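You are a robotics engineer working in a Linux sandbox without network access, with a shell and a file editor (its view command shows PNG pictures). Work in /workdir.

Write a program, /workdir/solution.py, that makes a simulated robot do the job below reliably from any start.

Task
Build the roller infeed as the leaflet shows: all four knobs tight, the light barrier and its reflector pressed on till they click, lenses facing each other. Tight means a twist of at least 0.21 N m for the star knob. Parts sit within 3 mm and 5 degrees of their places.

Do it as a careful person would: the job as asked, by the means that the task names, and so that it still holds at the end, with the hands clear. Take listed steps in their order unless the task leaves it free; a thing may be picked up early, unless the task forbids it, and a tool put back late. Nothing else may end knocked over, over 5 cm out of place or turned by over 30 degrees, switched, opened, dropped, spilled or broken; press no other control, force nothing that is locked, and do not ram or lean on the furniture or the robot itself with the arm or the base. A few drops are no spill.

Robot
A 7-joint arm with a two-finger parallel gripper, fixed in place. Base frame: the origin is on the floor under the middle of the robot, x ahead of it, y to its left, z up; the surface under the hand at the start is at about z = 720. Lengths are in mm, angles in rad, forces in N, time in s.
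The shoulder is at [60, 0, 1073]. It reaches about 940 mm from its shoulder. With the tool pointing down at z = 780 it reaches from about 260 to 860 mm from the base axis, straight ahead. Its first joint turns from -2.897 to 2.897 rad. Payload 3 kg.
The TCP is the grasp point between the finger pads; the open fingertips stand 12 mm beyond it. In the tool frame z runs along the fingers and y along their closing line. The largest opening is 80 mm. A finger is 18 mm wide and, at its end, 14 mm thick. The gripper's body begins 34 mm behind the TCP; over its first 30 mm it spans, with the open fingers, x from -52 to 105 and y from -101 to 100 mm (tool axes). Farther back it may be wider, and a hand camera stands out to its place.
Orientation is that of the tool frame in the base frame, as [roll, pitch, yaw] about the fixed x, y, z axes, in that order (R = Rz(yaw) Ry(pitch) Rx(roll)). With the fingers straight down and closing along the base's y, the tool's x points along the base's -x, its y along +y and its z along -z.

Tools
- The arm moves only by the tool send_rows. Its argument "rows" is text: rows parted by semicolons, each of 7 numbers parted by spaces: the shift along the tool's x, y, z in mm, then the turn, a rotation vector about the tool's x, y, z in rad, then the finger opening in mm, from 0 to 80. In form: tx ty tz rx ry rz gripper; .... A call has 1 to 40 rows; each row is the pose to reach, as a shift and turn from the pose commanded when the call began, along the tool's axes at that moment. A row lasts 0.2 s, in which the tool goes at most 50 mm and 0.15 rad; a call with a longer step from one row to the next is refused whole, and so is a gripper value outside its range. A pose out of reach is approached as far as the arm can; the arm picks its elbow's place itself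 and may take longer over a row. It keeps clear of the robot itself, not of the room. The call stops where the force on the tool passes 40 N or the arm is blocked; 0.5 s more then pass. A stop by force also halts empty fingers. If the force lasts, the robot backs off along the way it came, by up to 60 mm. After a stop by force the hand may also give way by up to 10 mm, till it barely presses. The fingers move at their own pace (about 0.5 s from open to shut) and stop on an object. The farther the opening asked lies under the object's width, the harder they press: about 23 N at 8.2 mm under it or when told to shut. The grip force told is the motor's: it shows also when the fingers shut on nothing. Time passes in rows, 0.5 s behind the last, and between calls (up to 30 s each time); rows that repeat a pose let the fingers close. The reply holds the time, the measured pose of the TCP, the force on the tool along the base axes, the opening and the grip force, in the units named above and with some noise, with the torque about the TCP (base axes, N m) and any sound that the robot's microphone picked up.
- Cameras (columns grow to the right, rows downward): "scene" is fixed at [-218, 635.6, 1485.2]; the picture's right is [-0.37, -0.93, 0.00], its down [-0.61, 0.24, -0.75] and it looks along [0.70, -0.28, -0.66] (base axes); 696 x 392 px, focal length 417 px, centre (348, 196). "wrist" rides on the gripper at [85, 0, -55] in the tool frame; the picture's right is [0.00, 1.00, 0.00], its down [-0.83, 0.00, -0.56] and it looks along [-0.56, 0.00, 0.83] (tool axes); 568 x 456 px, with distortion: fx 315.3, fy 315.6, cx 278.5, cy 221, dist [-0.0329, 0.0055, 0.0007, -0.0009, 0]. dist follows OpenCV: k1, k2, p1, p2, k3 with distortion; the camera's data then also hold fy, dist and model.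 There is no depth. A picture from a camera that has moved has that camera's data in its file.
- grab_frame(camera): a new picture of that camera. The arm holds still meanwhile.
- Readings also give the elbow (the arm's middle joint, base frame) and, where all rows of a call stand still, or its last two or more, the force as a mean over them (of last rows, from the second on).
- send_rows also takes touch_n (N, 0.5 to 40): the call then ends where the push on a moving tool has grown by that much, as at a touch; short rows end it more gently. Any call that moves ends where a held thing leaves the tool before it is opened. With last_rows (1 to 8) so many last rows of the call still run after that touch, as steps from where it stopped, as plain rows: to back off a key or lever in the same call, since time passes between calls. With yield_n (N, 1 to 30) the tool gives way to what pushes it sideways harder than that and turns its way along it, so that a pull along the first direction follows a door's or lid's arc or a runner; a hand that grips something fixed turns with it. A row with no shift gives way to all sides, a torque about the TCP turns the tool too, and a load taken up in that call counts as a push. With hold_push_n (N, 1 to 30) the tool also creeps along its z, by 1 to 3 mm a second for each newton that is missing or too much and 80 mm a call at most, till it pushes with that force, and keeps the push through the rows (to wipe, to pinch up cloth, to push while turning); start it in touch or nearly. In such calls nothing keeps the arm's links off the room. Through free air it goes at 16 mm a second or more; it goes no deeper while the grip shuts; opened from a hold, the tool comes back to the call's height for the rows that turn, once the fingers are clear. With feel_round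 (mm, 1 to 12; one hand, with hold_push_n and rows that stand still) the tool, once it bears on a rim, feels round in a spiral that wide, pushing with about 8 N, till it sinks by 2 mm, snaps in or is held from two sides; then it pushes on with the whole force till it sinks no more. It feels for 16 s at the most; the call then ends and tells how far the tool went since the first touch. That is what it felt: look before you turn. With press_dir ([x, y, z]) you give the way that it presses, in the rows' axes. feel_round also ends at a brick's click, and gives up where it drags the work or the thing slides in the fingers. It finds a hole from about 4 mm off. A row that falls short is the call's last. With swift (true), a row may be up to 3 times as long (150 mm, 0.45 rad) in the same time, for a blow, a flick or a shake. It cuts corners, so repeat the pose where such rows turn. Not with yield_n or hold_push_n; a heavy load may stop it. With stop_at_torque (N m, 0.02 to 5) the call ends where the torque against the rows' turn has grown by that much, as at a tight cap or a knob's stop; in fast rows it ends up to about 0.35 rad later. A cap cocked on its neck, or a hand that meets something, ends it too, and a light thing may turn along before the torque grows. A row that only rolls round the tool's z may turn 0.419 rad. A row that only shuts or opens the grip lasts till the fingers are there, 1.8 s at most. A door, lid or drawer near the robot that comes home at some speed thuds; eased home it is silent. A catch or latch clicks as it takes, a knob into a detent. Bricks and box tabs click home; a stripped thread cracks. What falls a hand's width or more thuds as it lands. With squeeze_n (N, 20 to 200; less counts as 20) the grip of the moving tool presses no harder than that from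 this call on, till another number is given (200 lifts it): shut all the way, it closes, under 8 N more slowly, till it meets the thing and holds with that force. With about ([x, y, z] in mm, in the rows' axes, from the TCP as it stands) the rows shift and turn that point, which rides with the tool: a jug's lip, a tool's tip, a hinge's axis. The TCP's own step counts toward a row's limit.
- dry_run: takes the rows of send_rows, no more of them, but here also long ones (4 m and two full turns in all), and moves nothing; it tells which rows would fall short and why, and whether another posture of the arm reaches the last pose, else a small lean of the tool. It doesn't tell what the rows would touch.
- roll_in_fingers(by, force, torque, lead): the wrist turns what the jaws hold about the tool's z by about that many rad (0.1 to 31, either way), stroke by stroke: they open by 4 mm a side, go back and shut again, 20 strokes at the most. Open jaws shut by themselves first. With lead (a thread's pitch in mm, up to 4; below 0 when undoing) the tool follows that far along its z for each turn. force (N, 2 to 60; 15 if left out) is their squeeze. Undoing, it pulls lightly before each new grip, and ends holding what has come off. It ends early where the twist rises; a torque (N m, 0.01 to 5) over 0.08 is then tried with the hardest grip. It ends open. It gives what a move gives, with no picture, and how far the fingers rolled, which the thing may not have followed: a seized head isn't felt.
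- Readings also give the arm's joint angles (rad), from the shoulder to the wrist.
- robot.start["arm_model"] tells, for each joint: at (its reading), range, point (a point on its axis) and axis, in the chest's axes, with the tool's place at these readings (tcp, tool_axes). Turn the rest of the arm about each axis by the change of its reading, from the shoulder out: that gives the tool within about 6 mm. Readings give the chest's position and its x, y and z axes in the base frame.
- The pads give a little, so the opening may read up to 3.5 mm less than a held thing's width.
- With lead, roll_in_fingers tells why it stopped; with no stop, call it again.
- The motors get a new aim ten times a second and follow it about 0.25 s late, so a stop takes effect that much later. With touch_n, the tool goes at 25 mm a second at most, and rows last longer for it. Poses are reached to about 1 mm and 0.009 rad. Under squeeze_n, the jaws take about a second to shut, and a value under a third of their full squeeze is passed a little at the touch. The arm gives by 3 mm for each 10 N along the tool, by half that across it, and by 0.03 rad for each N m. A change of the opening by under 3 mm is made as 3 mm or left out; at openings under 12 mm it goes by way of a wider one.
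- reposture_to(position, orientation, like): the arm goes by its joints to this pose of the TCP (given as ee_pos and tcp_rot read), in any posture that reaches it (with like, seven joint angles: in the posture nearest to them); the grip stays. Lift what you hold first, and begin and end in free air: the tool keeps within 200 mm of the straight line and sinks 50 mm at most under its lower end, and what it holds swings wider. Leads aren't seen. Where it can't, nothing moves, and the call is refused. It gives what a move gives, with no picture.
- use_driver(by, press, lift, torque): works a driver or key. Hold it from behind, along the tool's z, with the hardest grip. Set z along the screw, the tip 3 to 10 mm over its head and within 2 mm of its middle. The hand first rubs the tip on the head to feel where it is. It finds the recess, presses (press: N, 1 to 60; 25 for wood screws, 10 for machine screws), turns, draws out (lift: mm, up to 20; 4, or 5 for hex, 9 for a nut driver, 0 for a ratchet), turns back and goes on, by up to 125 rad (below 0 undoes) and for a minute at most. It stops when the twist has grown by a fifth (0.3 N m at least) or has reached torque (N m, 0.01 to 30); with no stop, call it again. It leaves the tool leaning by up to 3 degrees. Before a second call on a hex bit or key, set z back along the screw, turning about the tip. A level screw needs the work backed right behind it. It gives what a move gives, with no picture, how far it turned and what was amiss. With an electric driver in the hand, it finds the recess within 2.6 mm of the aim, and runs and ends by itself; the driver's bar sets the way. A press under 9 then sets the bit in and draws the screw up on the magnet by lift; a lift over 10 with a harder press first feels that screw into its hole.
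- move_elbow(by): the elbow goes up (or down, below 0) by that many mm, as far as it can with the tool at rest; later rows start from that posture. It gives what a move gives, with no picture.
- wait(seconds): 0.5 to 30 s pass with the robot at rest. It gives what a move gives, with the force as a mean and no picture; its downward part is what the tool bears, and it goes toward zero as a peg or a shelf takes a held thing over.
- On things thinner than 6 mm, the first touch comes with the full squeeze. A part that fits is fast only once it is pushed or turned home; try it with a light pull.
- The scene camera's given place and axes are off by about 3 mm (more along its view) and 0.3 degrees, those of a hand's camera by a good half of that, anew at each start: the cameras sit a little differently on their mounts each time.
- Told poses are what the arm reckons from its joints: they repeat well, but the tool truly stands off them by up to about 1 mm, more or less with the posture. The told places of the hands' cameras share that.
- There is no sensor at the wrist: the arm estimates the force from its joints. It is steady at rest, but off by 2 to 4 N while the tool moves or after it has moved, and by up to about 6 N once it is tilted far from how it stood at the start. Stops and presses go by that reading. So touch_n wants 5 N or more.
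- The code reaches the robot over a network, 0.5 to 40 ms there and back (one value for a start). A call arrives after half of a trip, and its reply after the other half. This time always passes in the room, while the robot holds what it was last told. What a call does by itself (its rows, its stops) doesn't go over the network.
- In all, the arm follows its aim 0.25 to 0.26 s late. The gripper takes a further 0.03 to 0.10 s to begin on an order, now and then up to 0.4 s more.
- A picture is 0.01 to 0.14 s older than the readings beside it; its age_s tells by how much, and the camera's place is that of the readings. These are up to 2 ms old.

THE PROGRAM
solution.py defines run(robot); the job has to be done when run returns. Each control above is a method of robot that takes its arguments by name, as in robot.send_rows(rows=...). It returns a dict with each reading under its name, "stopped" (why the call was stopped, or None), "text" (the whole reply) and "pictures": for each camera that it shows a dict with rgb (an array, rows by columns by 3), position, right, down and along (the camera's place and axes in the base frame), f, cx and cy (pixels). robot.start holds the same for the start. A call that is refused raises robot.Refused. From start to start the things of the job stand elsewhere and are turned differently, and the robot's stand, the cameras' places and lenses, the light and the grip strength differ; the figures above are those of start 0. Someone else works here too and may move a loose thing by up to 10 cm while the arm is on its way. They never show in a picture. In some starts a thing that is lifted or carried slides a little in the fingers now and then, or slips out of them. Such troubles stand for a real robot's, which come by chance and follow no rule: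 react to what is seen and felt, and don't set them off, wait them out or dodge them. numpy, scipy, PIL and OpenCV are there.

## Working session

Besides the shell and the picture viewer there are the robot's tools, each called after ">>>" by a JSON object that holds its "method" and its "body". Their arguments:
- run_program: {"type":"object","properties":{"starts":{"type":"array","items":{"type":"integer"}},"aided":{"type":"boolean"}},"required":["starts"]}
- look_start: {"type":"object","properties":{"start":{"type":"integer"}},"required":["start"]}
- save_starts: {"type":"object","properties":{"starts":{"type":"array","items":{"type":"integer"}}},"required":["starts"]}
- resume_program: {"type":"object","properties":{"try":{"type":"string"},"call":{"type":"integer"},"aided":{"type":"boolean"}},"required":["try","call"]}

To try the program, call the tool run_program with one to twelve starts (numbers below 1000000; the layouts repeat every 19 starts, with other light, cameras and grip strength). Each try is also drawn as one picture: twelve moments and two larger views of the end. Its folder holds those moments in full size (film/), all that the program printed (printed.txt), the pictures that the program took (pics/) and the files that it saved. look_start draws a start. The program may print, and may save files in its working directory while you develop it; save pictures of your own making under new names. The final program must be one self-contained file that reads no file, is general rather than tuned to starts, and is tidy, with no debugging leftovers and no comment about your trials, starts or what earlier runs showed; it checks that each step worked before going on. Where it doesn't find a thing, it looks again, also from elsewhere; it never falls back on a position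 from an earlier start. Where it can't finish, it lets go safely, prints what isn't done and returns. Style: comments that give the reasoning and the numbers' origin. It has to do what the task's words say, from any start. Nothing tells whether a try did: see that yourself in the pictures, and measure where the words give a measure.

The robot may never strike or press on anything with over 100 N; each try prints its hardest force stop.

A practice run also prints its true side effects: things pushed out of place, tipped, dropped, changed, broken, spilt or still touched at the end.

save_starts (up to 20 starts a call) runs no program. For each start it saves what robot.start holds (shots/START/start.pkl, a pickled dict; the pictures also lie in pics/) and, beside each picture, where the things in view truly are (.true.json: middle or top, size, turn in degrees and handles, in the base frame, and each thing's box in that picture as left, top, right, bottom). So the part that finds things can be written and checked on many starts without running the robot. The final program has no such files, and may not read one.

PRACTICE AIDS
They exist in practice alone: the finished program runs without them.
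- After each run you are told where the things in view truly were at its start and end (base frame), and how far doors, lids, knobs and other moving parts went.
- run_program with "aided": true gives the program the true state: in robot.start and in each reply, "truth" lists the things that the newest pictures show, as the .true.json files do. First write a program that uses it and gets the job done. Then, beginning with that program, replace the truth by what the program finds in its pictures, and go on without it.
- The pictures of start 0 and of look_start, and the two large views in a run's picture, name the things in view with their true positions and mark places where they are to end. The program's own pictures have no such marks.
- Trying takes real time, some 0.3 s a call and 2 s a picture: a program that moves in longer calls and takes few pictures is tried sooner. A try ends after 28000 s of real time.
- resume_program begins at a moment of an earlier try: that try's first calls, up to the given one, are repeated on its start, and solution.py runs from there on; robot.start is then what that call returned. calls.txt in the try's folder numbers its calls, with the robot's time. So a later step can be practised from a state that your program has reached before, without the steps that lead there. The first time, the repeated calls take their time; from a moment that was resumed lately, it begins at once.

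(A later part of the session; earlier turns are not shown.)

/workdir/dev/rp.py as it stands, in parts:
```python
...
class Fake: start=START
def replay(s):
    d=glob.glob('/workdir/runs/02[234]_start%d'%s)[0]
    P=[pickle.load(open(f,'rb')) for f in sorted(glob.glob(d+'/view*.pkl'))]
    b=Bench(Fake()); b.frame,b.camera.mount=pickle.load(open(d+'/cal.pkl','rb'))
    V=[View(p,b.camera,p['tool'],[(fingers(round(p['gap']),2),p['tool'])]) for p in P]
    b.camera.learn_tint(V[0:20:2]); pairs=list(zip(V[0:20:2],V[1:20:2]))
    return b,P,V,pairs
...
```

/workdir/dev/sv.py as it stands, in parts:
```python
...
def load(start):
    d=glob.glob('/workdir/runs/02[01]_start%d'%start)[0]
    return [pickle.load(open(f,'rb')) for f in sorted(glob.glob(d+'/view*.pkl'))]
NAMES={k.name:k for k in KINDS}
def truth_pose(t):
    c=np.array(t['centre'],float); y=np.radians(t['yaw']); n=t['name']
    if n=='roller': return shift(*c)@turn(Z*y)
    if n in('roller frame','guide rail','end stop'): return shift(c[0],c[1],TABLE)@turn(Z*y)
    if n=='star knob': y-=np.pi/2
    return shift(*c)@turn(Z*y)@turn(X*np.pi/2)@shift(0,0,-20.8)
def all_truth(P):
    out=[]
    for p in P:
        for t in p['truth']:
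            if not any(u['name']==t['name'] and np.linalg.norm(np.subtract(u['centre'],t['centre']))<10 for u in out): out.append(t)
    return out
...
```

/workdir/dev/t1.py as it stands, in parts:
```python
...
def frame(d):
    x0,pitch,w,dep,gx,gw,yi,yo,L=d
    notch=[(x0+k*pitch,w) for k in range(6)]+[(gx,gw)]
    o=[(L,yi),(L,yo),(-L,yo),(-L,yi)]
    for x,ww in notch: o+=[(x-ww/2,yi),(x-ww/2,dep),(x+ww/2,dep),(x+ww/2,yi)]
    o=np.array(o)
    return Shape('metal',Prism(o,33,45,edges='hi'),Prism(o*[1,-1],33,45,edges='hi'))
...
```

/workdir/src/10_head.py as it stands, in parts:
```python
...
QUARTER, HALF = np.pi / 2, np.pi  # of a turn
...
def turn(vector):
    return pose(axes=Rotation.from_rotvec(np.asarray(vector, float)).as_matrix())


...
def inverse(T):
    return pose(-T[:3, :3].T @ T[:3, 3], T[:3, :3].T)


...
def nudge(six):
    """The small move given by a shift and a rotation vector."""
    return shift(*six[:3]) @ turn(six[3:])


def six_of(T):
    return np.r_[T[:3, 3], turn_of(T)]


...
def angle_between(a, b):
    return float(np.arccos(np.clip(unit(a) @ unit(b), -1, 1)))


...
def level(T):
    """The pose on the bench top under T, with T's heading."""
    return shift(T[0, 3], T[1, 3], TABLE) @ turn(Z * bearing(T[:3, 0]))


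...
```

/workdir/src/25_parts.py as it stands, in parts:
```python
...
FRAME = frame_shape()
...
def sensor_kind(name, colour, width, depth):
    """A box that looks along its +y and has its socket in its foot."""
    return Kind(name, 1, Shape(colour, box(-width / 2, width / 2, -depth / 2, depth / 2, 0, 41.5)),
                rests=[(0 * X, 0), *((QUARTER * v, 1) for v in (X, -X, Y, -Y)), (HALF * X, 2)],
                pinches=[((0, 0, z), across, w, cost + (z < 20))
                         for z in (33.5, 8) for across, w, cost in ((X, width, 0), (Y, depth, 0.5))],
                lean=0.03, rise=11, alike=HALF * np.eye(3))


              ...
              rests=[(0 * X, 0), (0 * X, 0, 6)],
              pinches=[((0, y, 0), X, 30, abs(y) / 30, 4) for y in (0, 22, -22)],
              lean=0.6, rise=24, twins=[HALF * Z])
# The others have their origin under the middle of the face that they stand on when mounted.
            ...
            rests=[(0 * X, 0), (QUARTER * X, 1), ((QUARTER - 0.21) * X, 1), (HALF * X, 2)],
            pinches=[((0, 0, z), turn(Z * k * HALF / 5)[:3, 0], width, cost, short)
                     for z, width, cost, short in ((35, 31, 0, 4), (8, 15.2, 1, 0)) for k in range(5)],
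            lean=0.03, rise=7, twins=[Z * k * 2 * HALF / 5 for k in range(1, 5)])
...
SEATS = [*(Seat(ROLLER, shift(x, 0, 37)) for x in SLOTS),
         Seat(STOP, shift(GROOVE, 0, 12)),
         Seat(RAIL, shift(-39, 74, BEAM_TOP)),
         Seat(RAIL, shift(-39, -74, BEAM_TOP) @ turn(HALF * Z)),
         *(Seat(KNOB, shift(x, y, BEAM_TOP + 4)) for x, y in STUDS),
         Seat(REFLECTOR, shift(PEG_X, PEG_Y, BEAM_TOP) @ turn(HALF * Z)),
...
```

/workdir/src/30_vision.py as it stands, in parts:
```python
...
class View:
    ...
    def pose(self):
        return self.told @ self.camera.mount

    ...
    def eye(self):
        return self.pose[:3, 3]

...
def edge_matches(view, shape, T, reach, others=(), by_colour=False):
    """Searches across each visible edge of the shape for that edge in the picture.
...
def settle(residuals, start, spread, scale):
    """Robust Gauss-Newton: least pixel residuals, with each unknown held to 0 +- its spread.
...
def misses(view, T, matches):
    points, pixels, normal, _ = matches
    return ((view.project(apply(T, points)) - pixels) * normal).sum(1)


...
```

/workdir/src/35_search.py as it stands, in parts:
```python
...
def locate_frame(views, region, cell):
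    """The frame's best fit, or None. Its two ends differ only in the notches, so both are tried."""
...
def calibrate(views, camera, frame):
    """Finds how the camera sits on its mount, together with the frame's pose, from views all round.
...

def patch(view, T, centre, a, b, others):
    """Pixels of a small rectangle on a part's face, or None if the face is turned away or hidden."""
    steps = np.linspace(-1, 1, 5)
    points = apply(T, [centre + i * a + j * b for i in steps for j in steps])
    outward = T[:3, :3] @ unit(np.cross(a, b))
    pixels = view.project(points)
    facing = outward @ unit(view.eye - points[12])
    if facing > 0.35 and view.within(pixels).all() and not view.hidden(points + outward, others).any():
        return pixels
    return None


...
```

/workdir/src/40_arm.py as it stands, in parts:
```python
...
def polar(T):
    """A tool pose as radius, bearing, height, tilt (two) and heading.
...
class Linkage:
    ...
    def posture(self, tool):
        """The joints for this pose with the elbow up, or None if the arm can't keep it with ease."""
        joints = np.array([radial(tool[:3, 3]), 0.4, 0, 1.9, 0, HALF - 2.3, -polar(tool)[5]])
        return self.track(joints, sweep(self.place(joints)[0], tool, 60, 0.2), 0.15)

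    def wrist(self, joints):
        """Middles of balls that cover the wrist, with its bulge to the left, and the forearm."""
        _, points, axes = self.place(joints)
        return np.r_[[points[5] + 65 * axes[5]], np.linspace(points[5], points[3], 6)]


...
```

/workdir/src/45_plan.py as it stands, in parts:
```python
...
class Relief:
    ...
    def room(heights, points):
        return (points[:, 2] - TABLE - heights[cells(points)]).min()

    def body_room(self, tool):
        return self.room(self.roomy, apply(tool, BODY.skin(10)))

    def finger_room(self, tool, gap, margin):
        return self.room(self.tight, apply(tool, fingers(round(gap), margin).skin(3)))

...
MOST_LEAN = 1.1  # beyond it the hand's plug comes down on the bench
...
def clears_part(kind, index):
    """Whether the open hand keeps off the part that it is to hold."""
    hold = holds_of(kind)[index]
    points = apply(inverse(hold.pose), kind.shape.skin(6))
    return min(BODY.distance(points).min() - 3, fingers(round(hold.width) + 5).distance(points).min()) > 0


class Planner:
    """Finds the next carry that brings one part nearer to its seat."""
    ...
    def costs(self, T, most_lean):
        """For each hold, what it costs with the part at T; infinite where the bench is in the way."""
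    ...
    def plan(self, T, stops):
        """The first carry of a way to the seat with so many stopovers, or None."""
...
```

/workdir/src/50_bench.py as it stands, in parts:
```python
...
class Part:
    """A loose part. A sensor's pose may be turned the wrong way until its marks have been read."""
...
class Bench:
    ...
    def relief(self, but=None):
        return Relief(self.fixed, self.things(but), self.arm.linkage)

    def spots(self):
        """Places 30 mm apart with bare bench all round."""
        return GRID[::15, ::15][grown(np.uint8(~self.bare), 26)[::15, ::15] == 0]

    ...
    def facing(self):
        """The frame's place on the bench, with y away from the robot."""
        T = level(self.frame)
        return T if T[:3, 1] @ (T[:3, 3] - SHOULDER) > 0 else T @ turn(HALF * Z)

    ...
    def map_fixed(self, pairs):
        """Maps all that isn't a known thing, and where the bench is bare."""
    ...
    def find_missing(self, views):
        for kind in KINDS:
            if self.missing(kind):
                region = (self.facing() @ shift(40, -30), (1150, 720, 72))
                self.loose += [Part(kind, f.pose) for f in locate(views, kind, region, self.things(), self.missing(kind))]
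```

```bash
cd /workdir; for f in lib.py sv.py rp.py t22.py t23.py t24.py x_survey.py mk.sh lg.sh; do echo "### $f"; cat dev/$f; done; ls runs; ls /tmp/*.pkl | head -50
```

```text
### lib.py
import glob,pickle,sys,json,os
sys.path.insert(0,'/workdir/dev')
from mont import mont
exec(compile(''.join(open(f).read() for f in sorted(glob.glob('/workdir/src/*.py'))),'all.py','exec'))
def draw(view,items,scale=2,others=(),matches=True,gamma=0.75,base=None):
    im=(255*(view.rgb[...,::-1]/255.)**gamma).astype(np.uint8)
    im=cv2.resize(im,None,fx=scale,fy=scale,interpolation=cv2.INTER_CUBIC)
    for shape,T in items:
        eye=apply(inverse(T),view.eye)
        P,run,out=shape.edge_points(eye,3*max(np.linalg.norm(eye-shape.middle),60)/view.focal[0])
        if len(P):
            W=apply(T,P); h=view.hidden(apply(T,P+0.6*out),others)
            for u in view.project(W[~h]):
                if np.abs(u).max()<3000: cv2.circle(im,tuple(int(x) for x in np.round(((u+.5)*scale-.5)*8)),6,(0,255,255),-1,cv2.LINE_AA,3)
    return im
### sv.py
from lib import *
np.set_printoptions(suppress=True,precision=2,linewidth=200)
def load(start):
    d=glob.glob('/workdir/runs/02[01]_start%d'%start)[0]
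    return [pickle.load(open(f,'rb')) for f in sorted(glob.glob(d+'/view*.pkl'))]
NAMES={k.name:k for k in KINDS}
def truth_pose(t):
    c=np.array(t['centre'],float); y=np.radians(t['yaw']); n=t['name']
    if n=='roller': return shift(*c)@turn(Z*y)
    if n in('roller frame','guide rail','end stop'): return shift(c[0],c[1],TABLE)@turn(Z*y)
    if n=='star knob': y-=np.pi/2
    return shift(*c)@turn(Z*y)@turn(X*np.pi/2)@shift(0,0,-20.8)
def all_truth(P):
    out=[]
    for p in P:
        for t in p['truth']:
            if not any(u['name']==t['name'] and np.linalg.norm(np.subtract(u['centre'],t['centre']))<10 for u in out): out.append(t)
    return out
if __name__=='__main__':
    P=load(int(sys.argv[1])); idx=eval(sys.argv[2])
    ims=[np.asarray(P[i]['rgb'])[...,2::-1] for i in idx]
    while len(ims)%3: ims.append(ims[0]*0)
    cv2.imwrite('/workdir/v/a.png',np.vstack([np.hstack(ims[k:k+3]) for k in range(0,len(ims),3)]))
### rp.py
from sv import *
import time
START=pickle.load(open('/workdir/shots/0/start.pkl','rb'))
class Fake: start=START
def replay(s):
    d=glob.glob('/workdir/runs/02[234]_start%d'%s)[0]
    P=[pickle.load(open(f,'rb')) for f in sorted(glob.glob(d+'/view*.pkl'))]
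    b=Bench(Fake()); b.frame,b.camera.mount=pickle.load(open(d+'/cal.pkl','rb'))
    V=[View(p,b.camera,p['tool'],[(fingers(round(p['gap']),2),p['tool'])]) for p in P]
    b.camera.learn_tint(V[0:20:2]); pairs=list(zip(V[0:20:2],V[1:20:2]))
    return b,P,V,pairs
def show(b,extra=()):
    B=b.facing(); j,i=np.meshgrid(np.arange(650),np.arange(380)); c=cells(apply(B,np.dstack([j*2-600,420-i*2,0*i])))
    H=Relief(b.fixed,b.things(),None).tight[c]; im=cv2.applyColorMap((H.clip(0,300)*255/300).astype(np.uint8),cv2.COLORMAP_TURBO); im[H<1]=0; im[(H<1)&b.bare[c]]=(70,90,110)
    return im
### t22.py
from t11 import *
start=pickle.load(open('/workdir/shots/0/start.pkl','rb')); link=Linkage(start)
def fixed_of(s,P,V,F,known):
    S=V[0:8:2]+V[8:12]
    pts=np.vstack([stereo(V[k],V[k+1],known) for k in (0,2,4,6)]); pts=pts[pts[:,2]>TABLE+15]
    pts=pts[bench_behind(S,pts,known,3)==0]
    floor=np.dstack([GRID,np.full(GRID_SIZE,TABLE)]).reshape(-1,3)
    bare=(bench_behind(S,floor)>0).reshape(GRID_SIZE)
    L=leaflet_heights(pts,bare); C=clutter_heights(pts); C[grown(L,70)>0]=0
    return np.maximum(grown(L,6),C),bare
for s in eval(sys.argv[1]):
    P,V,cam,F,B=setup(s); tr=all_truth(P); F=level(F)
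    loose=[(NAMES[t['name']],NAMES[t['name']].snapped(truth_pose(t))[0]) for t in tr if t['name'] in NAMES]
    fixed,bare=fixed_of(s,P,V,F,[(FRAME,F)]+[(k.shape,T) for k,T in loose])
    ok=grown((~bare).astype(np.uint8),26)==0; spots=GRID[::15,::15][ok[::15,::15]]
    done=[]; out=[]; t0=time.time()
    for seat in SEATS:
        kind=seat.kind; G=F@seat.pose; o=kind.name[-4:]+':'
        for it in range(4):
            mv=None
            for stops in range(3):
                for i in sorted([i for i,p in enumerate(loose) if p[0] is kind],key=lambda i:np.linalg.norm(loose[i][1][:3,3]-G[:3,3])):
                    rel=Relief(fixed,[(FRAME,F)]+done+[(k.shape,T) for j,(k,T) in enumerate(loose) if j!=i],link)
                    mv=Planner(kind,rel,spots,[G@t for t in kind.twins]).plan(loose[i][1],stops)
                    if mv: break
                if mv: break
            if not mv:
                o+='FAIL'; pl=Planner(kind,rel,spots,[G@t for t in kind.twins]); T=loose[i][1]
                def why(T):
                    c=pl.costs(T,MOST_LEAN); r=[]
                    for k in np.argsort(c)[:60]:
                        h=pl.holds[k]; tool=T@h.pose; q=link.posture(tool)
                        if not clears_part(kind,k) or any(abs(tool[:3,:3]-u).max()<.01 for u,_ in r): continue
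                        r.append((tool[:3,:3],'l%.0f b%.0f f%.0f w%s'%(np.degrees(angle_between(tool[:3,2],-Z)),rel.body_room(tool),rel.finger_room(tool,h.width+6,-3),'X' if q is None else '%.0f'%(rel.room(rel.wide,link.wrist(q))-60))))
                    return [x for _,x in r[:6]]
                print('   ',s,kind.name,len([p for p in loose if p[0] is kind]),'at',(inverse(B)@T)[:3,3],'r %.0f'%polar(T)[0],why(T),'seat',why(G)[:2])
                break
            lean=lambda T:np.degrees(angle_between((T@mv.hold.pose)[:3,2],-Z))
            if not(mv.seated and lean(loose[i][1])<1): o+='[%d %.0f>%.0f d%.0f]'%(stops,lean(loose[i][1]),lean(mv.goal),np.linalg.norm(mv.goal[:2,3]-loose[i][1][:2,3]))
            else: o+='%.0f/%.0f'%(mv.take-mv.hold.width,mv.leave-mv.hold.width)
            if mv.seated: loose.pop(i); break
            loose[i]=(kind,mv.goal)
        done.append((kind.shape,G)); out.append(o)
    print(s,'%.0fs'%(time.time()-t0),*out,flush=True)
### t23.py
from rp import *
for s in eval(sys.argv[1]):
    b,P,V,pairs=replay(s); tr=all_truth(P); t0=time.time(); out=[]
    for kind in KINDS:
        shape=kind.shape; TT=[truth_pose(t) for t in tr if t['name']==kind.name]
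        R=locate(V[0:20:2],kind,(b.facing()@shift(40,-30,0),(1150,720,72)),b.things(),kind.count); o=kind.name[-5:]+':'
        b.loose+=[Part(kind,f.pose) for f in R]
        for f in R:
            T,lying=kind.snapped(f.pose); d=min(shape.apart(T,U) for U in TT)
            o+=' %s%.2f%s'%('' if d<(7.5 if kind is ROLLER else 3.5) else '?%.0f_'%d if d<25 else 'X',f.share,'' if lying else 'n')
        out.append(o+(' MISSING' if len(R)<kind.count else ''))
    pickle.dump([(p.kind.name,p.pose) for p in b.loose],open('/tmp/loose%d.pkl'%s,'wb'))
    Ft=[t for t in tr if t['name']=='roller frame'][0]
    print(s,'%.0fs'%(time.time()-t0),'F',six_of(inverse(truth_pose(Ft))@b.frame)[[0,1,2,5]].round(1),' | '.join(out),flush=True)
### t24.py
from rp import *
ims=[]
for s in eval(sys.argv[1]):
    b,P,V,pairs=replay(s); b.loose=[Part(NAMES[n],T) for n,T in pickle.load(open('/tmp/loose%d.pkl'%s,'rb'))]
    b.map_fixed(pairs); pickle.dump((b.fixed,b.bare),open('/tmp/map%d.pkl'%s,'wb')); im=show(b); cv2.putText(im,str(s),(5,20),0,0.7,(255,255,255)); ims.append(cv2.resize(im,None,fx=.75,fy=.75,interpolation=cv2.INTER_AREA))
mont(ims,4,'/workdir/v/a.png')
### x_survey.py
import pickle, time
def run(robot):
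    b=Bench(robot); t0=time.time(); L=[]; look=b.look; grab=robot.grab_frame; truths=[]
    class R:
        def __getattr__(s,n): return getattr(robot,n)
        def grab_frame(s,**k):
            o=grab(**k); s.last=o; return o
    b.robot=R()
    def look2():
        v=look(); o=b.robot.last; pickle.dump(dict(o['pictures']['wrist'],tool=b.arm.tool,gap=b.arm.gap,truth=o.get('truth'),q=b.arm.joints),open('view%03d.pkl'%len(L),'wb')); L.append(1); return v
    b.look=look2
    b.find_missing=lambda v:None
    b.explore(); pickle.dump((b.frame,b.camera.mount),open('cal.pkl','wb'))
    q0=b.arm.joints; p0=b.arm.tool; b.arm.raise_elbow()
    print('%.0fs'%(time.time()-t0),six_of(b.camera.mount).round(3),q0.round(2),b.arm.joints.round(2),six_of(inverse(p0)@b.arm.tool).round(2))
### mk.sh
#!/bin/bash
cd /workdir; cat src/*.py "$@" > solution.py; python -m py_compile solution.py && wc -l solution.py
### lg.sh
grep -v -E "^chest|^joints allow|^elbow" /workdir/runs/$1/log.txt | tr '\n' ' ' | sed 's/--- /\n/g; s/joint angles/q/g; s/finger_gap/gap/g; s/grip_force/gf/g; s/ft_torque/T/g; s/ee_pos/p/g; s/tcp_rot/r/g; s/clock/t/g' | cut -c1-${3:-330} | sed -n "$2p"
002_start14
003_start0
004_start0
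005_start0
006_start0
006_start1
006_start10
006_start8
007_start0
008_start0
009_start0
010_start0
011_start0
012_start0
013_start19
014_start19
015_start19
016_start19
017_start19
018_start19
019_start19
020_start20
020_start21
020_start22
020_start23
020_start24
020_start25
020_start26
021_start27
021_start28
021_start29
021_start30
021_start31
021_start32
021_start33
021_start34
021_start35
021_start36
021_start37
021_start38
022_start39
022_start40
023_start41
023_start42
023_start43
023_start44
023_start45
023_start46
023_start47
023_start48
023_start49
024_start50
024_start51
024_start52
024_start53
024_start54
024_start55
024_start56
024_start57
/tmp/acc.pkl
/tmp/cal20.pkl
/tmp/cal21.pkl
/tmp/cal22.pkl
/tmp/cal23.pkl
/tmp/cal24.pkl
/tmp/cal25.pkl
/tmp/cal26.pkl
/tmp/cal27.pkl
/tmp/cal28.pkl
/tmp/cal29.pkl
/tmp/cal30.pkl
/tmp/cal31.pkl
/tmp/cal32.pkl
/tmp/cal33.pkl
/tmp/cal34.pkl
/tmp/cal35.pkl
/tmp/cal36.pkl
/tmp/cal37.pkl
/tmp/cal38.pkl
/tmp/loose39.pkl
/tmp/loose40.pkl
/tmp/loose41.pkl
/tmp/loose42.pkl
/tmp/loose43.pkl
/tmp/loose44.pkl
/tmp/loose45.pkl
/tmp/loose46.pkl
/tmp/loose47.pkl
/tmp/loose48.pkl
/tmp/loose49.pkl
/tmp/loose50.pkl
/tmp/loose51.pkl
/tmp/loose52.pkl
/tmp/loose53.pkl
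/tmp/loose54.pkl
/tmp/loose55.pkl
/tmp/loose56.pkl
/tmp/loose57.pkl
/tmp/map39.pkl
/tmp/map40.pkl
/tmp/map41.pkl
/tmp/map42.pkl
/tmp/map43.pkl
/tmp/map44.pkl
/tmp/map45.pkl
/tmp/map46.pkl
/tmp/map47.pkl
/tmp/map48.pkl
/tmp/map49.pkl
```

```bash
cd /workdir; cat dev/h0.py; for f in m5 m7 m8 m9; do echo "## $f"; cat dev/$f.py; done
```

```text
# ---- quick harness for mechanics tests ----
import pickle
def down(heading, lean=0.0):
    return turn(Z*heading) @ turn(-Y*lean) @ pose(axes=np.diag([-1.,1,-1]))
def fingers(gap):
    g=gap/2
    o=np.array([(g-1,13),(g+16,13),(g+16,-8),(g+28,-25),(g+28,-40),(g+8,-40),(g+8,-22),(g-1,-11)])
    return Shape('black',Prism(o,-11.5,11.5,'x'),Prism(o*[-1,1],-11.5,11.5,'x'))
SH=np.array([60.,0,1073])
class Arm:
    def __init__(s,robot):
        s.r=robot; s.note(robot.start); s.aim=s.tool.copy(); s.opening=80 if s.gap>75 else 0; s.views=[]; s.mount=np.eye(4); s.f=open('log.txt','w')
    def note(s,o,tag=''):
        s.last=o; s.tool=pose(o['ee_pos'],Rotation.from_euler('xyz',o['tcp_rot']).as_matrix()); s.gap=o['finger_gap']
        if hasattr(s,'f'): s.f.write('--- '+tag+'\n'+o['text']+'\n'); s.f.flush()
        return o
    def say(s,tag):
        o=s.last; print(tag,'p',o['ee_pos'],'F',o['force'],'T',o['ft_torque'],'gap',o['finger_gap'],o['grip_force'],'stop',o['stopped'])
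    def follow(s,poses,**kw):
        for k in range(0,len(poses),40):
            ch=poses[k:k+40]
            rows=';'.join(' '.join('%.4f'%x for x in (*six_of(inverse(s.aim)@T),s.opening)) for T in ch)
            o=s.note(s.r.send_rows(rows=rows,**kw),str(kw)); s.aim=ch[-1]
            e=six_of(inverse(s.aim)@s.tool)
            if o['stopped'] or 'hold_push_n' in kw or np.abs(e[:3]).max()>15:
                s.aim=s.tool.copy(); break
        return o
    def line(s,T,mm=40,rad=0.13,hold=1,**kw):
        d=six_of(inverse(s.aim)@T); n=int(max(1,np.ceil(max(np.linalg.norm(d[:3])/mm,np.linalg.norm(d[3:])/rad))))
        return s.follow([s.aim@nudge(d*k/n) for k in range(1,n+1)]+[T]*hold,**kw)
    def coords(s,T):
        b=bearing(T[:3,3]-SH); L=turn(-Z*b)@pose(axes=T[:3,:3]); ax=np.cross(-Z,L[:3,2]); tilt=unit(ax)*angle_between(-Z,L[:3,2])
        h=bearing(-(turn(-tilt)@L)[:3,0]); h=wrap(h-0.785)+0.785
        return np.r_[T[:3,3],tilt[:2],h]
    def at(s,c):
        b=bearing(c[:3]-SH); return shift(*c[:3])@turn(Z*b)@turn([c[3],c[4],0])@down(c[5])
    def go(s,T,**kw):
        a,b=s.coords(s.aim),s.coords(T)
        n=int(max(1,np.ceil(max(np.linalg.norm((b-a)[:3])/35,(np.linalg.norm((b-a)[3:])+abs(bearing(a[:3]-SH)-bearing(b[:3]-SH))*1.5)/0.125))))
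        return s.follow([s.at(a+(b-a)*k/n) for k in range(1,n+1)]+[T],**kw)
    def over(s,T,z):
        up=s.aim.copy(); up[2,3]=max(up[2,3],TABLE+z); s.line(up,hold=0) if up[2,3]>s.aim[2,3]+1 else 0
        t=T.copy(); t[2,3]=max(T[2,3],TABLE+z); s.go(t)
        if t[2,3]>T[2,3]+1: s.line(T,mm=20)
    def grip(s,w,**kw):
        s.opening=w; return s.follow([s.aim]*3,**kw)
    def look(s,tag=''):
        o=s.r.grab_frame(camera='wrist'); p=o['pictures']['wrist']
        v=View(p,told_camera(p)@s.mount,s.tool.copy(),[(fingers(s.gap),s.tool.copy())]); v.truth=o.get('truth'); v.told=told_camera(p)
        s.views.append(dict(p,tool=s.tool.copy(),gap=s.gap,truth=o.get('truth'),tag=tag,mount=s.mount)); pickle.dump(s.views[-1],open('view%03d.pkl'%(len(s.views)-1),'wb'))
        return v
def truth_pose(t):
    c=np.array(t['centre'],float); y=np.radians(t['yaw']); n=t['name']
    if n=='roller': return shift(*c)@turn(Z*y)
    if n in('roller frame','guide rail','end stop'): return shift(c[0],c[1],TABLE)@turn(Z*y)
    if n=='star knob': y-=np.pi/2
    return shift(*c)@turn(Z*y)@turn(X*np.pi/2)@shift(0,0,-20.8)
def things(truth,name): return [truth_pose(t) for t in truth if t['name']==name]
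def calibrate(a,F):
    h=bearing(F[:3,1]); V=[]
    for x,y,z,dh,lean in ((0,-20,170,0,0),(0,0,160,-1.57,0),(0,0,150,1.57,0.3),(0,-20,130,3.0,0)):
        a.go(F@shift(x,y,z)@inverse(pose(axes=F[:3,:3]))@down(h+dh,lean)); V.append(a.look('cal'))
    def setc(x):
        for v in V: v.camera=v.told@nudge(x[6:])
        return F@nudge(x[:6])
    x=np.zeros(12)
    for reach in (10,6,4,2,2):
        T=setc(x); M=[edge_matches(v,FRAME,T,reach) for v in V]
        def res(x):
            T=setc(x); return np.concatenate([misses(v,T,m) for v,m in zip(V,M)])
        x,C=settle(res,x,[5,5,1,.003,.003,.02,3,3,3,.005,.005,.005],0.6*reach)
    print('cal',x.round(4).tolist()); a.mount=nudge(x[6:]); return setc(x)
def upright(T):
    return shift(*T[:3,3])@turn(Z*bearing(T[:3,0]))
np.set_printoptions(suppress=True,precision=3,linewidth=200)
def best_heading(a,T,Gs):
    return min(Gs,key=lambda G:abs(a.coords(T@G)[5]-0.5))
def pick(a,shape,T,G,w,spread=(2,2,.3,.003,.003,.04),z=110,rounds=FINE,up=45):
    for attempt in range(3):
        a.opening=w; a.over(shift(0,0,up)@T@G,z); v=a.look('pre')
        T,q,n=fit([v],shape,T,spread,rounds=rounds); print('fit %.2f %d'%(q,n))
        a.line(shift(0,0,20)@T@G,mm=15); a.line(T@G,mm=8); a.say('down'); a.grip(0); a.say('grip'); H=inverse(a.tool)@T
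        H=shift(0,-apply(H,apply(G,[0,0,0]))[1],0)@H
        o=a.line(shift(0,0,25)@a.aim,mm=8); a.say('lift')
        if a.gap>1.5: break
    H=inhand(a,shape,H,a.look('held')); return H
def inhand(a,shape,H,v):
    H2,q,n=fit([v],shape,a.tool@H,[1,.3,1,.01,.04,.01],pivot=a.tool,rounds=FINE); H2=inverse(a.tool)@H2; print('in hand',six_of(H2@inverse(H)),'%.2f'%q,n); return H2
def align(a,shape,H,F,goal,up,others=(),z=100):
    a.over(shift(0,0,up+4)@F@goal@inverse(H),z); v=a.look('above'); H=inhand(a,shape,H,v)
    F2,q,n=fit([v],FRAME,F,[1,1,.5,.002,.002,.005],rounds=FINE[1:],others=[(shape,a.tool@H)]+[(s,F@t) for s,t in others]); print('frame',six_of(inverse(F)@F2),'%.2f'%q,n)
    a.line(shift(0,0,up)@F2@goal@inverse(H)); print('err',six_of(inverse(F2@goal)@a.tool@H))
    return H,F2
def report(v,*names): print([(t['name'],t['centre'],t['yaw'],t['tilt']) for t in v.truth if t['name'] in names])
F0=np.array([[0.7056670372367996, 0.7085411274776087, 0.0018716918005406446, 572.6945983234699], [-0.7085435301296363, 0.7056633360247776, 0.0023069681000667825, 393.64462858575376], [0.0003137974986964609, -0.0029541264598436988, 0.9999955873242585, 720.4340381357036], [0.0, 0.0, 0.0, 1.0]])
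M0=np.array([[0.9999784601378083, -0.004342299445864431, -0.00492175740362494, -0.43818300415300965], [0.0043440691517463575, 0.9999905036088375, 0.00034893459069418493, 1.5631331285735177], [0.004920195486211613, -0.00037030752920065384, 0.9999878272002671, 0.10276671306135376], [0.0, 0.0, 0.0, 1.0]])
def T0(name,c,yaw): return truth_pose(dict(name=name,centre=c,yaw=yaw))
def slant(point,al):
    z=-(np.cos(al)*Y+np.sin(al)*Z); x=np.cos(al)*Z-np.sin(al)*Y
    return pose(point,np.c_[x,np.cross(z,x),z])
def stand(a,shape,H,spot,b):
    pass; Hi=inverse(H)
    S=shift(*spot,TABLE)@turn(Z*(b-bearing(Hi[:3,2])))
    t=a.aim.copy(); t[2,3]=TABLE+90; a.line(t); a.go(shift(0,0,45)@S@Hi); a.line(shift(0,0,12)@S@Hi,mm=12); v=a.look('stand'); H=inhand(a,shape,H,v); Hi=inverse(H)
    S=shift(*spot,TABLE)@turn(Z*(b-bearing(Hi[:3,2])))
    a.line(shift(0,0,5)@S@Hi); a.line(shift(0,0,-3)@S@Hi,mm=1.5,touch_n=5); a.say('touch'); print('err',six_of(inverse(S)@a.tool@H))
    a.grip(a.gap+14); a.say('open'); a.line(a.aim@shift(0,0,-25),mm=8); v=a.look('stood'); a.line(shift(0,0,50)@a.aim)
    return S
F19=np.array([[0.7025912144009416, 0.7115917605880141, 0.00165882785745419, 573.7151798816158], [-0.7115936910412194, 0.7025890871391995, 0.0017301743379687655, 393.97934577712635], [6.570345318958181e-05, -0.002396016727126645, 0.9999971273893238, 720.8559996178274], [0.0, 0.0, 0.0, 1.0]])
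M19=np.array([[0.9999694626284532, -0.007709656806978062, -0.0012786721553584514, 0.7017832368990247], [0.007713426551276795, 0.9999658407324963, 0.002969919020723985, 2.677995322847858], [0.0012557314204599487, -0.0029796912709569062, 0.9999947722756001, -3.587630183832963], [0.0, 0.0, 0.0, 1.0]])
## m5
def run(robot):
    a=Arm(robot); tr=robot.start['truth']
    F=calibrate(a,things(tr,'roller frame')[0])
    for T,side in zip(things(tr,'guide rail')[::-1],(1,-1)):
        G=best_heading(a,T,[shift(0,-13.9,20)@down(h) for h in (0,np.pi)])
        H=pick(a,RAIL,T,G,16,z=110)
        goal=shift(-39,74*side,46)@turn(Z*(0 if side>0 else np.pi))
        H,F2=align(a,RAIL,H,F,goal,14,z=110)
        a.line(shift(0,0,-5)@F2@goal@inverse(H),mm=3,touch_n=8); a.say('touch'); print('err',six_of(inverse(F2@goal)@a.tool@H))
        a.grip(16); a.line(shift(0,0,50)@a.aim,mm=15)
    T=T0('star knob',[574,104,734.5],-34)
    H=pick(a,KNOB,T,slant([0,4,35],0.55),46,spread=(2,2,.3,.03,.03,.06),z=120,up=30)
    S=stand(a,KNOB,H,np.array([480,230.]),np.radians(146))
    G=best_heading(a,S,[shift(0,0,38)@down(k*np.pi/5+np.pi/10) for k in range(10)])
    H=pick(a,KNOB,S,G,46,spread=(2,2,.3,.003,.003,.1),z=110,up=30); report(a.look(),'star knob')
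    goal=shift(31.5,77,50); goal=goal@turn(Z*(0-bearing(-inverse(H)[:3,0])))
    others=[(RAIL,shift(-39,74,46))]
    H,F2=align(a,KNOB,H,F,goal,12,others,z=130)
    a.line(shift(0,0,-1)@F2@goal@inverse(H),mm=2,touch_n=6); a.say('touch'); print('err',six_of(inverse(F2@goal)@a.tool@H)); report(a.look('on'),'star knob')
    pickle.dump((F,a.mount,H,F2@goal),open('state.pkl','wb'))
## m7
def run(robot):
    a=Arm(robot)
    def yaw():
        return [(t['yaw']) for t in a.look().truth if t['name'] in('star knob','roller frame') and t['centre'][2]>745]
    home=a.aim.copy(); print(yaw())
    for T in (0.15,0.25,0.25,0.35,0.35,0.5,0.5,0.7,0.7,1.0,1.5):
        a.grip(0); y0=bearing(a.tool[:3,0]); k0=yaw()
        o=a.line(a.aim@turn(Z*0.78),rad=0.02,hold=0,stop_at_torque=T)
        print('T',T,'rot %.3f'%wrap(bearing(a.tool[:3,0])-y0),o['ft_torque'][2],a.gap,k0,yaw(),o['text'].split(']]')[-1].replace('\n',' ')[:150])
        a.grip(44); a.line(home@turn(Z*np.radians(-1-yaw()[1])))
## m8
def run(robot):
    a=Arm(robot); a.mount=M19; F=F19; a.opening=25; a.grip(40); a.line(shift(0,0,50)@a.aim)
    others=[(RAIL,shift(-39,74,46)),(RAIL,shift(-39,-74,46)@turn(Z*np.pi))]
    T=T0('reflector',[668,12,728],-135)
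    for s in (1,-1):
        h=bearing(T[:3,2]*s); a.over(shift(668,12,790)@down(h,0.0),130); a.look('end%d'%s)
    H=pick(a,REFLECTOR,T,slant([0,7,33],0.5),40,spread=(2,2,.3,.003,.003,.06),z=120,up=30)
    S=stand(a,REFLECTOR,H,np.array([455,200.]),np.radians(-45))
    for h in (np.pi/2,-np.pi/2):
        a.over(S@shift(0,0,70)@down(h),110); a.look('face')
    G=shift(0,0,34)@down(np.pi/2)
    H=pick(a,REFLECTOR,S,G,40,spread=(2,2,.3,.003,.003,.1),z=110,up=30); report(a.look(),'reflector')
    goal=shift(PEG_X,PEG_Y,46)
    H,F2=align(a,REFLECTOR,H,F,goal,15,others,z=140)
    a.line(shift(0,0,-1)@F2@goal@inverse(H),mm=2,touch_n=6); a.say('touch'); print('err',six_of(inverse(F2@goal)@a.tool@H)); report(a.look('on'),'reflector')
    o=a.follow([a.aim]*3,hold_push_n=22,feel_round=3); a.say('push'); print(o['text'].split(']]')[-1]); print('err',six_of(inverse(F2@goal)@a.tool@H)); report(a.look('on'),'reflector')
    a.line(shift(0,0,6)@a.aim,mm=2); a.say('rel'); a.grip(40); a.line(shift(0,0,80)@a.aim); a.look('end')
## m9
CAM=pose([85,0,-54.5],Rotation.from_matrix(np.array([[0,1,0],[-0.8271,0,-0.5621],[-0.5621,0,0.8271]]).T).as_matrix())
def run(robot):
    a=Arm(robot); tr=robot.start['truth']
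    if not things(tr,'roller frame'): tr=robot.grab_frame(camera='scene')['truth']
    F=things(tr,'roller frame')[0]
    if F[:3,1]@(F[:3,3]-SH)<0: F=F@turn(Z*np.pi)
    def view(x,y,d,pitch,tag,dh=0):
        P=apply(F,[x,y,0]); h=bearing(P-SH)+dh; R=down(h,pitch-0.597); C=R@CAM
        a.go(shift(*(P-d*C[:3,2]-C[:3,3]))@R); a.look(tag)
    xs=np.array([330,110,-110,-330])
    if apply(inverse(F),a.tool[:3,3])[0]<0: xs=-xs
    a.line(shift(0,0,1060-a.aim[2,3])@a.aim)
    for x in xs:
        view(x,100,470,0.5,'far'); a.line(a.aim@shift(0,30,0)); a.look('far2')
    for x in xs[::-1]: view(x,-150,400,0.1,'near')
    for x,y,d,p,dh in ((0,0,290,.3,0),(0,0,260,.6,-1.57),(0,0,260,.6,0),(0,0,260,.6,1.57),(0,-10,230,.6,3.0)): view(x,y,d,p,'cal',dh)
    a.f.close(); open('log.txt','w')
```

View /workdir/start0/pics/000_scene.png

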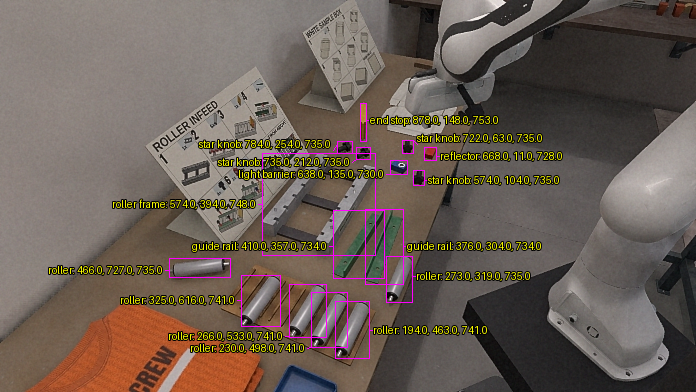

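```bash
cd /workdir/dev; cat > t25.py <<'E'
from rp import *
def share(views,T):
    m=[edge_matches(v,FRAME,T,2) for v in views]
    return sum((np.abs(misses(v,T,x))<0.9).sum() for v,x in zip(views,m))/sum(x[3] for x in m)
for s in eval(sys.argv[1]):
    b,P,V,pairs=replay(s); tr=all_truth(P); Ft=truth_pose([t for t in tr if t['name']=='roller frame'][0])
    def e(T):
        return min((six_of(inverse(Ft@turn(Z*a))@T) for a in (0,HALF)),key=lambda x:abs(x[5]))*[1,1,1,1000,1000,1000]
    o='%d old %s %.2f %.2f'%(s,e(b.frame).round(1),share(V[20:],b.frame),share(V[0:20:2],b.frame))
    b.camera.mount=np.eye(4); f=locate_frame(V[0:20:2],(b.facing(),(700,600,55)),5)
    o+=' loc %s %.2f'%(e(f.pose).round(1),f.share)
    print(o,[round(share([v],b.frame),2) for v in V[20:]],flush=True)
E
python t25.py "[57,54,39,40]"
```

```text
57 old [ 4.6  4.2  3.4  0.4  1.8 -1.5] 0.54 0.89 loc [ 2.   3.8 -6.6 15.4  1.1  1.7] 0.74 [np.float64(0.12), np.float64(0.07), np.float64(0.19), np.float64(0.31)]
54 old [ 0.   0.6 -1.5  2.9  0.6  6.5] 1.00 1.00 loc [ 1.3  5.7 -9.3 27.1 -3.   4.5] 0.72 [np.float64(0.37), np.float64(0.06), np.float64(0.48), np.float64(0.18)]
39 old [ 0.3  0.7  0.4  2.  -1.1 -7.6] 0.99 0.98 loc [ 1.7  0.2  1.1  0.5 -3.8 -9.4] 0.82 [np.float64(0.92), np.float64(0.94), np.float64(0.8), np.float64(0.97)]
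40 old [-0.1 -0.5 -0.4 -0.8  0.5 -2.7] 1.00 0.99 loc [ 0.4 -1.1 -4.3 -7.8 -4.5 -1.8] 0.83 [np.float64(0.18), np.float64(0.2), np.float64(0.31), np.float64(0.13)]
```

```bash
cd /workdir/dev; cat > t25.py <<'E'
from rp import *
def calibrate2(far, near, camera, frame, seed):
    def placed(x):
        camera.mount = nudge(x[6:])
        return frame @ nudge(x[:6])
    spread=np.array((5, 5, 1, 0.003, 0.003, 0.02, 3, 3, 3, 0.005, 0.005, 0.005))
    x = spread*np.random.default_rng(seed).normal(size=12)*(seed>0)*0.7
    for views,reach in ((far,8),(far,5),(far,3),(far+near,8),(far+near,5),(far+near,3),(far+near,2),(far+near,2)):
        T = placed(x)
        found = [edge_matches(v, FRAME, T, reach) for v in views]
        def residuals(x):
            T = placed(x)
            return np.concatenate([misses(v, T, m) for v, m in zip(views, found)])
        x = settle(residuals, x, spread, 0.6 * reach)
    return placed(x)
def share(views,T):
    m=[edge_matches(v,FRAME,T,2) for v in views]
    return sum((np.abs(misses(v,T,x))<0.9).sum() for v,x in zip(views,m))/sum(x[3] for x in m)
for s in eval(sys.argv[1]):
    b,P,V,pairs=replay(s); tr=all_truth(P); Ft=truth_pose([t for t in tr if t['name']=='roller frame'][0])
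    def e(T):
        return min((six_of(inverse(Ft@turn(Z*a))@T) for a in (0,HALF)),key=lambda x:abs(x[5]))*[1,1,1,1000,1000,1000]
    b.camera.mount=np.eye(4); f=locate_frame(V[0:20:2],(b.facing(),(700,600,55)),5); o=str(s)
    for seed in range(4):
        T=calibrate2(V[0:20:2],V[20:],b.camera,level(f.pose),seed)
        o+=' | %s %.2f'%(e(T)[:3].round(1),share(V[20:],T))
    print(o,(six_of(b.camera.mount)*[1,1,1,1000,1000,1000]).round(1),flush=True)
E
(python t25.py "range(39,48)" > /tmp/a.txt &  python t25.py "range(48,58)" > /tmp/b.txt; wait; cat /tmp/a.txt /tmp/b.txt)
```

```text
39 | [0.3 0.7 0.3] 0.99 | [0.3 0.7 0.3] 0.99 | [0.3 0.7 0.3] 0.99 | [0.3 0.7 0.3] 0.99 [-0.9 -0.2  0.9 -0.8  4.5  2.4]
40 | [-0.1 -0.5 -0.1] 1.00 | [-0.1 -0.5 -0.1] 1.00 | [-0.1 -0.5 -0.1] 1.00 | [ 3.  -5.1 -0.7] 0.27 [ -2.3   0.8   2.6  27.6 -19.9 -12.8]
41 | [-0.5 -0.7 -0.4] 0.98 | [-0.5 -0.7 -0.4] 0.98 | [-0.5 -0.7 -0.4] 0.98 | [-0.5 -0.7 -0.4] 0.98 [ 0.9 -0.1  1.1  1.2  1.6  1.6]
42 | [0.9 0.1 0.5] 0.99 | [0.9 0.1 0.5] 0.99 | [0.9 0.1 0.5] 0.99 | [0.9 0.1 0.5] 0.99 [ 2.1 -0.  -0.4  1.9  1.  -3.7]
43 | [-0.8 -0.8  0.3] 0.97 | [-0.8 -0.8  0.3] 0.97 | [-0.8 -0.8  0.3] 0.97 | [-0.8 -0.8  0.3] 0.97 [-0.9  0.4 -2.  -1.9  0.9 -3.3]
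44 | [-0.1  0.2 -0.5] 0.99 | [-0.1  0.2 -0.5] 0.99 | [-0.1  0.2 -0.5] 0.99 | [-0.1  0.2 -0.5] 0.99 [ 0.2  0.2 -0.1  2.8  1.4  2.4]
45 | [-0.1  0.4  0.1] 0.99 | [-0.1  0.4  0.1] 0.99 | [-0.1  0.4  0.1] 0.99 | [-0.1  0.4  0.1] 0.99 [ 0.1  0.5  1.8  0.2 -2.8 -0.1]
46 | [ 0.8 -0.4  0.1] 1.00 | [ 0.8 -0.4  0.1] 1.00 | [ 0.8 -0.4  0.1] 1.00 | [ 0.8 -0.4  0.1] 1.00 [ 0.8  0.6  1.8 -0.9  1.  -0.8]
47 | [-0.4  1.3  0.6] 1.00 | [-0.4  1.3  0.6] 1.00 | [-0.4  1.3  0.6] 1.00 | [-0.4  1.3  0.6] 1.00 [-0.2  2.1 -2.8 -2.2  2.1  2.8]
48 | [ 0.3 -0.5 -0.7] 0.99 | [ 0.3 -0.5 -0.7] 0.99 | [ 0.3 -0.5 -0.7] 0.99 | [ 9.9 -8.7 -0.4] 0.26 [ -6.3   0.2   1.9  -0.6  -8.4 -11.1]
49 | [ 0.3 -0.1 -0.1] 0.99 | [ 0.3 -0.1 -0.1] 0.99 | [ 0.3 -0.1 -0.1] 0.99 | [ 0.3 -0.1 -0.1] 0.99 [ 0.6  1.8 -1.8  4.   0.7  2.2]
50 | [ 0.9 -0.1 -0.3] 0.97 | [ 0.9 -0.1 -0.3] 0.97 | [ 0.9 -0.1 -0.3] 0.97 | [ 0.9 -0.1 -0.3] 0.97 [-0.9  0.1 -2.  -0.8  1.   0.2]
51 | [-0.1  0.4 -0.2] 0.99 | [-0.1  0.4 -0.2] 0.99 | [-0.1  0.4 -0.2] 0.99 | [-0.1  0.4 -0.2] 0.99 [-0.8  0.5 -3.9  1.7  0.3 -1.6]
52 | [-0.3  0.1  0.8] 0.98 | [-0.3  0.1  0.8] 0.98 | [-0.3  0.1  0.8] 0.98 | [-0.3  0.1  0.8] 0.98 [-1.1  0.6  2.1 -2.3 -3.2 -0.6]
53 | [-0.4 -0.8 -0.5] 1.00 | [-0.4 -0.8 -0.5] 1.00 | [-0.4 -0.8 -0.5] 1.00 | [-0.4 -0.8 -0.5] 1.00 [ 0.5 -0.2 -0.9  1.1  2.6 -2. ]
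54 | [ 0.   0.6 -1. ] 1.00 | [ 0.   0.6 -1. ] 1.00 | [ 0.   0.6 -1. ] 1.00 | [ 0.   0.6 -1. ] 1.00 [ 1.7  1.1 -5.3  5.4 -1.   1.3]
55 | [-0.2  0.  -0.6] 0.99 | [-0.2  0.  -0.6] 0.99 | [-0.2  0.  -0.6] 0.99 | [-0.2  0.  -0.6] 0.99 [ 0.1  0.8 -0.8 -3.3  0.2 -0.5]
56 | [ 0.3 -0.6  0.2] 0.99 | [ 0.3 -0.6  0.1] 0.99 | [ 0.3 -0.6  0.2] 0.99 | [ 0.3 -0.6  0.1] 0.99 [-0.1  0.4 -2.7  0.5 -0.   0.9]
57 | [-0.1 -1.  -0.5] 0.99 | [-0.1 -1.  -0.5] 0.99 | [-0.1 -1.  -0.5] 0.99 | [-0.1 -1.  -0.5] 0.99 [ 2.  -1.9 -4.4  0.6  0.2  0.6]
```

```bash
cd /workdir; python - <<'E'
import re
p='src/35_search.py'; s=open(p).read()
a=s.index('def calibrate('); b=s.index('def patch(')
s=s[:a]+'''def calibrate(far, near, camera, frame):
    """Finds how the camera sits on its mount, together with the frame's pose, from views all round.

    The spreads are the task's: 3 mm and 0.3 degrees for a camera, 1 mm for the arm's height. The
    far views lead, as the same error is fewer pixels there. Returns None if no guess comes good.
    """
    def placed(x):
        camera.mount = nudge(x[6:])
        return level(frame) @ nudge(x[:6])

    def residuals(x):
        T = placed(x)
        return np.concatenate([misses(v, T, m) for v, m in zip(views, found)])

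    spread = np.array([5, 5, 1, 0.003, 0.003, 0.02, 3, 3, 3, 0.005, 0.005, 0.005])
    for x in [0 * spread, *np.random.default_rng(0).normal(0, spread / 2, (8, 12))]:
        for views, reach in [*((far, r) for r in (8, 5, 3)), *((far + near, r) for r in (8, 5, 3, 2, 2))]:
            found = [edge_matches(v, FRAME, placed(x), reach) for v in views]
            x = settle(residuals, x, spread, 0.6 * reach)
        if (np.abs(residuals(x)) < 0.9).sum() > 0.85 * sum(m[3] for m in found):
            return placed(x)
    return None


'''+s[b:]
open(p,'w').write(s)
p='src/25_parts.py'; s=open(p).read()
s=s.replace('''                pinches=[((0, 0, z), across, w, cost + (z < 20))
                         for z in (33.5, 8) for across, w, cost in ((X, width, 0), (Y, depth, 0.5))],''','''                pinches=[*(((0, 0, z), across, w, cost + (z < 20))
                           for z in (33.5, 8) for across, w, cost in ((X, width, 0), (Y, depth, 0.5))),
                         ((0, 0, 20.75), Z, 41.5, 1)],''')
s=s.replace('''            pinches=[((0, 0, z), turn(Z * k * HALF / 5)[:3, 0], width, cost, short)
                     for z, width, cost, short in ((35, 31, 0, 4), (8, 15.2, 1, 0)) for k in range(5)],''','''            pinches=[*(((0, 0, z), turn(Z * k * HALF / 5)[:3, 0], width, cost, short)
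                       for z, width, cost, short in ((35, 31, 0, 4), (8, 15.2, 1, 0)) for k in range(5)),
                     ((0, 0, 20.75), Z, 41.5, 1)],''')
s=s.replace("for y in (0, 22, -22)],\n              lean=0.6, rise=24","for y in (0, 22, -22, 40, -40)],\n              lean=0.6, rise=24")
open(p,'w').write(s)
E
cd dev; cat > t26.py <<'E'
from rp import *
for s in eval(sys.argv[1]):
    b,P,V,pairs=replay(s); b.camera.mount=np.eye(4)
    b.frame=calibrate(V[0:20:2],V[20:],b.camera,b.frame); b.find_missing(V[0:20:2]); b.map_fixed(pairs)
    pickle.dump((b.frame,b.camera.mount,[(p.kind.name,p.pose) for p in b.loose],b.fixed,b.bare),open('/tmp/st%d.pkl'%s,'wb'))
    print(s,len(b.loose),flush=True)
E
cat > t27.py <<'E'
from rp import *
def state(s):
    b=Bench(Fake()); b.frame,b.camera.mount,L,b.fixed,b.bare=pickle.load(open('/tmp/st%d.pkl'%s,'rb')); b.loose=[Part(NAMES[n],T) for n,T in L]; return b
if __name__=='__main__':
  for s in eval(sys.argv[1]):
    b=state(s); link=b.arm.linkage; spots=b.spots(); out=[]; t0=time.time(); B=b.facing()
    for seat in SEATS:
        kind=seat.kind; G=b.frame@seat.pose; o=kind.name[-4:]+':'
        for it in range(4):
            mv=None
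            for stops in range(3):
                for part in sorted([p for p in b.loose if p.kind is kind],key=lambda p:np.linalg.norm(p.middle-G[:3,3])):
                    rel=b.relief(part); pl=Planner(kind,rel,spots,[G@t for t in kind.twins]); mv=pl.plan(part.pose,stops)
                    if mv: break
                if mv: break
            if not mv:
                o+='FAIL'; T=part.pose
                def why(T):
                    c=pl.costs(T,MOST_LEAN); r=[]
                    for k in np.argsort(c)[:90]:
                        h=pl.holds[k]; tool=T@h.pose; q=link.posture(tool)
                        if not clears_part(kind,k) or any(abs(tool[:3,:3]-u).max()<.01 for u,_ in r): continue
                        r.append((tool[:3,:3],'l%.0f b%.0f f%.0f w%s'%(np.degrees(angle_between(tool[:3,2],-Z)),rel.body_room(tool),rel.finger_room(tool,h.width+6,-3),'X' if q is None else '%.0f'%(rel.room(rel.wide,link.wrist(q))-60))))
                    return [x for _,x in r[:7]]
                print('   ',s,kind.name,len([p for p in b.loose if p.kind is kind]),'at',(inverse(B)@T)[:3,3],'r %.0f'%polar(T)[0],why(T),'seat',why(G)[:2])
                b.loose.remove(part); break
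            lean=lambda T:np.degrees(angle_between((T@mv.hold.pose)[:3,2],-Z))
            if not(mv.seated and lean(part.pose)<1): o+='[%d %.0f>%.0f d%.0f]'%(stops,lean(part.pose),lean(mv.goal),np.linalg.norm(mv.goal[:2,3]-part.pose[:2,3]))
            else: o+='.'
            if mv.seated: b.loose.remove(part); break
            part.pose=mv.goal
        b.mounted.append(seat); out.append(o)
    print(s,'%.0fs'%(time.time()-t0),*[o for o in out if o[5:]!='.'],flush=True)
E
(python t26.py "range(39,48)" > /tmp/a.txt &  python t26.py "range(48,58)" > /tmp/b.txt; wait; cat /tmp/a.txt /tmp/b.txt | tr '\n' ';')
```

```text
39 15;40 15;41 15;42 15;43 15;44 15;45 15;46 15;47 15;48 15;49 15;50 15;51 15;52 15;53 15;54 15;55 15;56 15;57 15;
```

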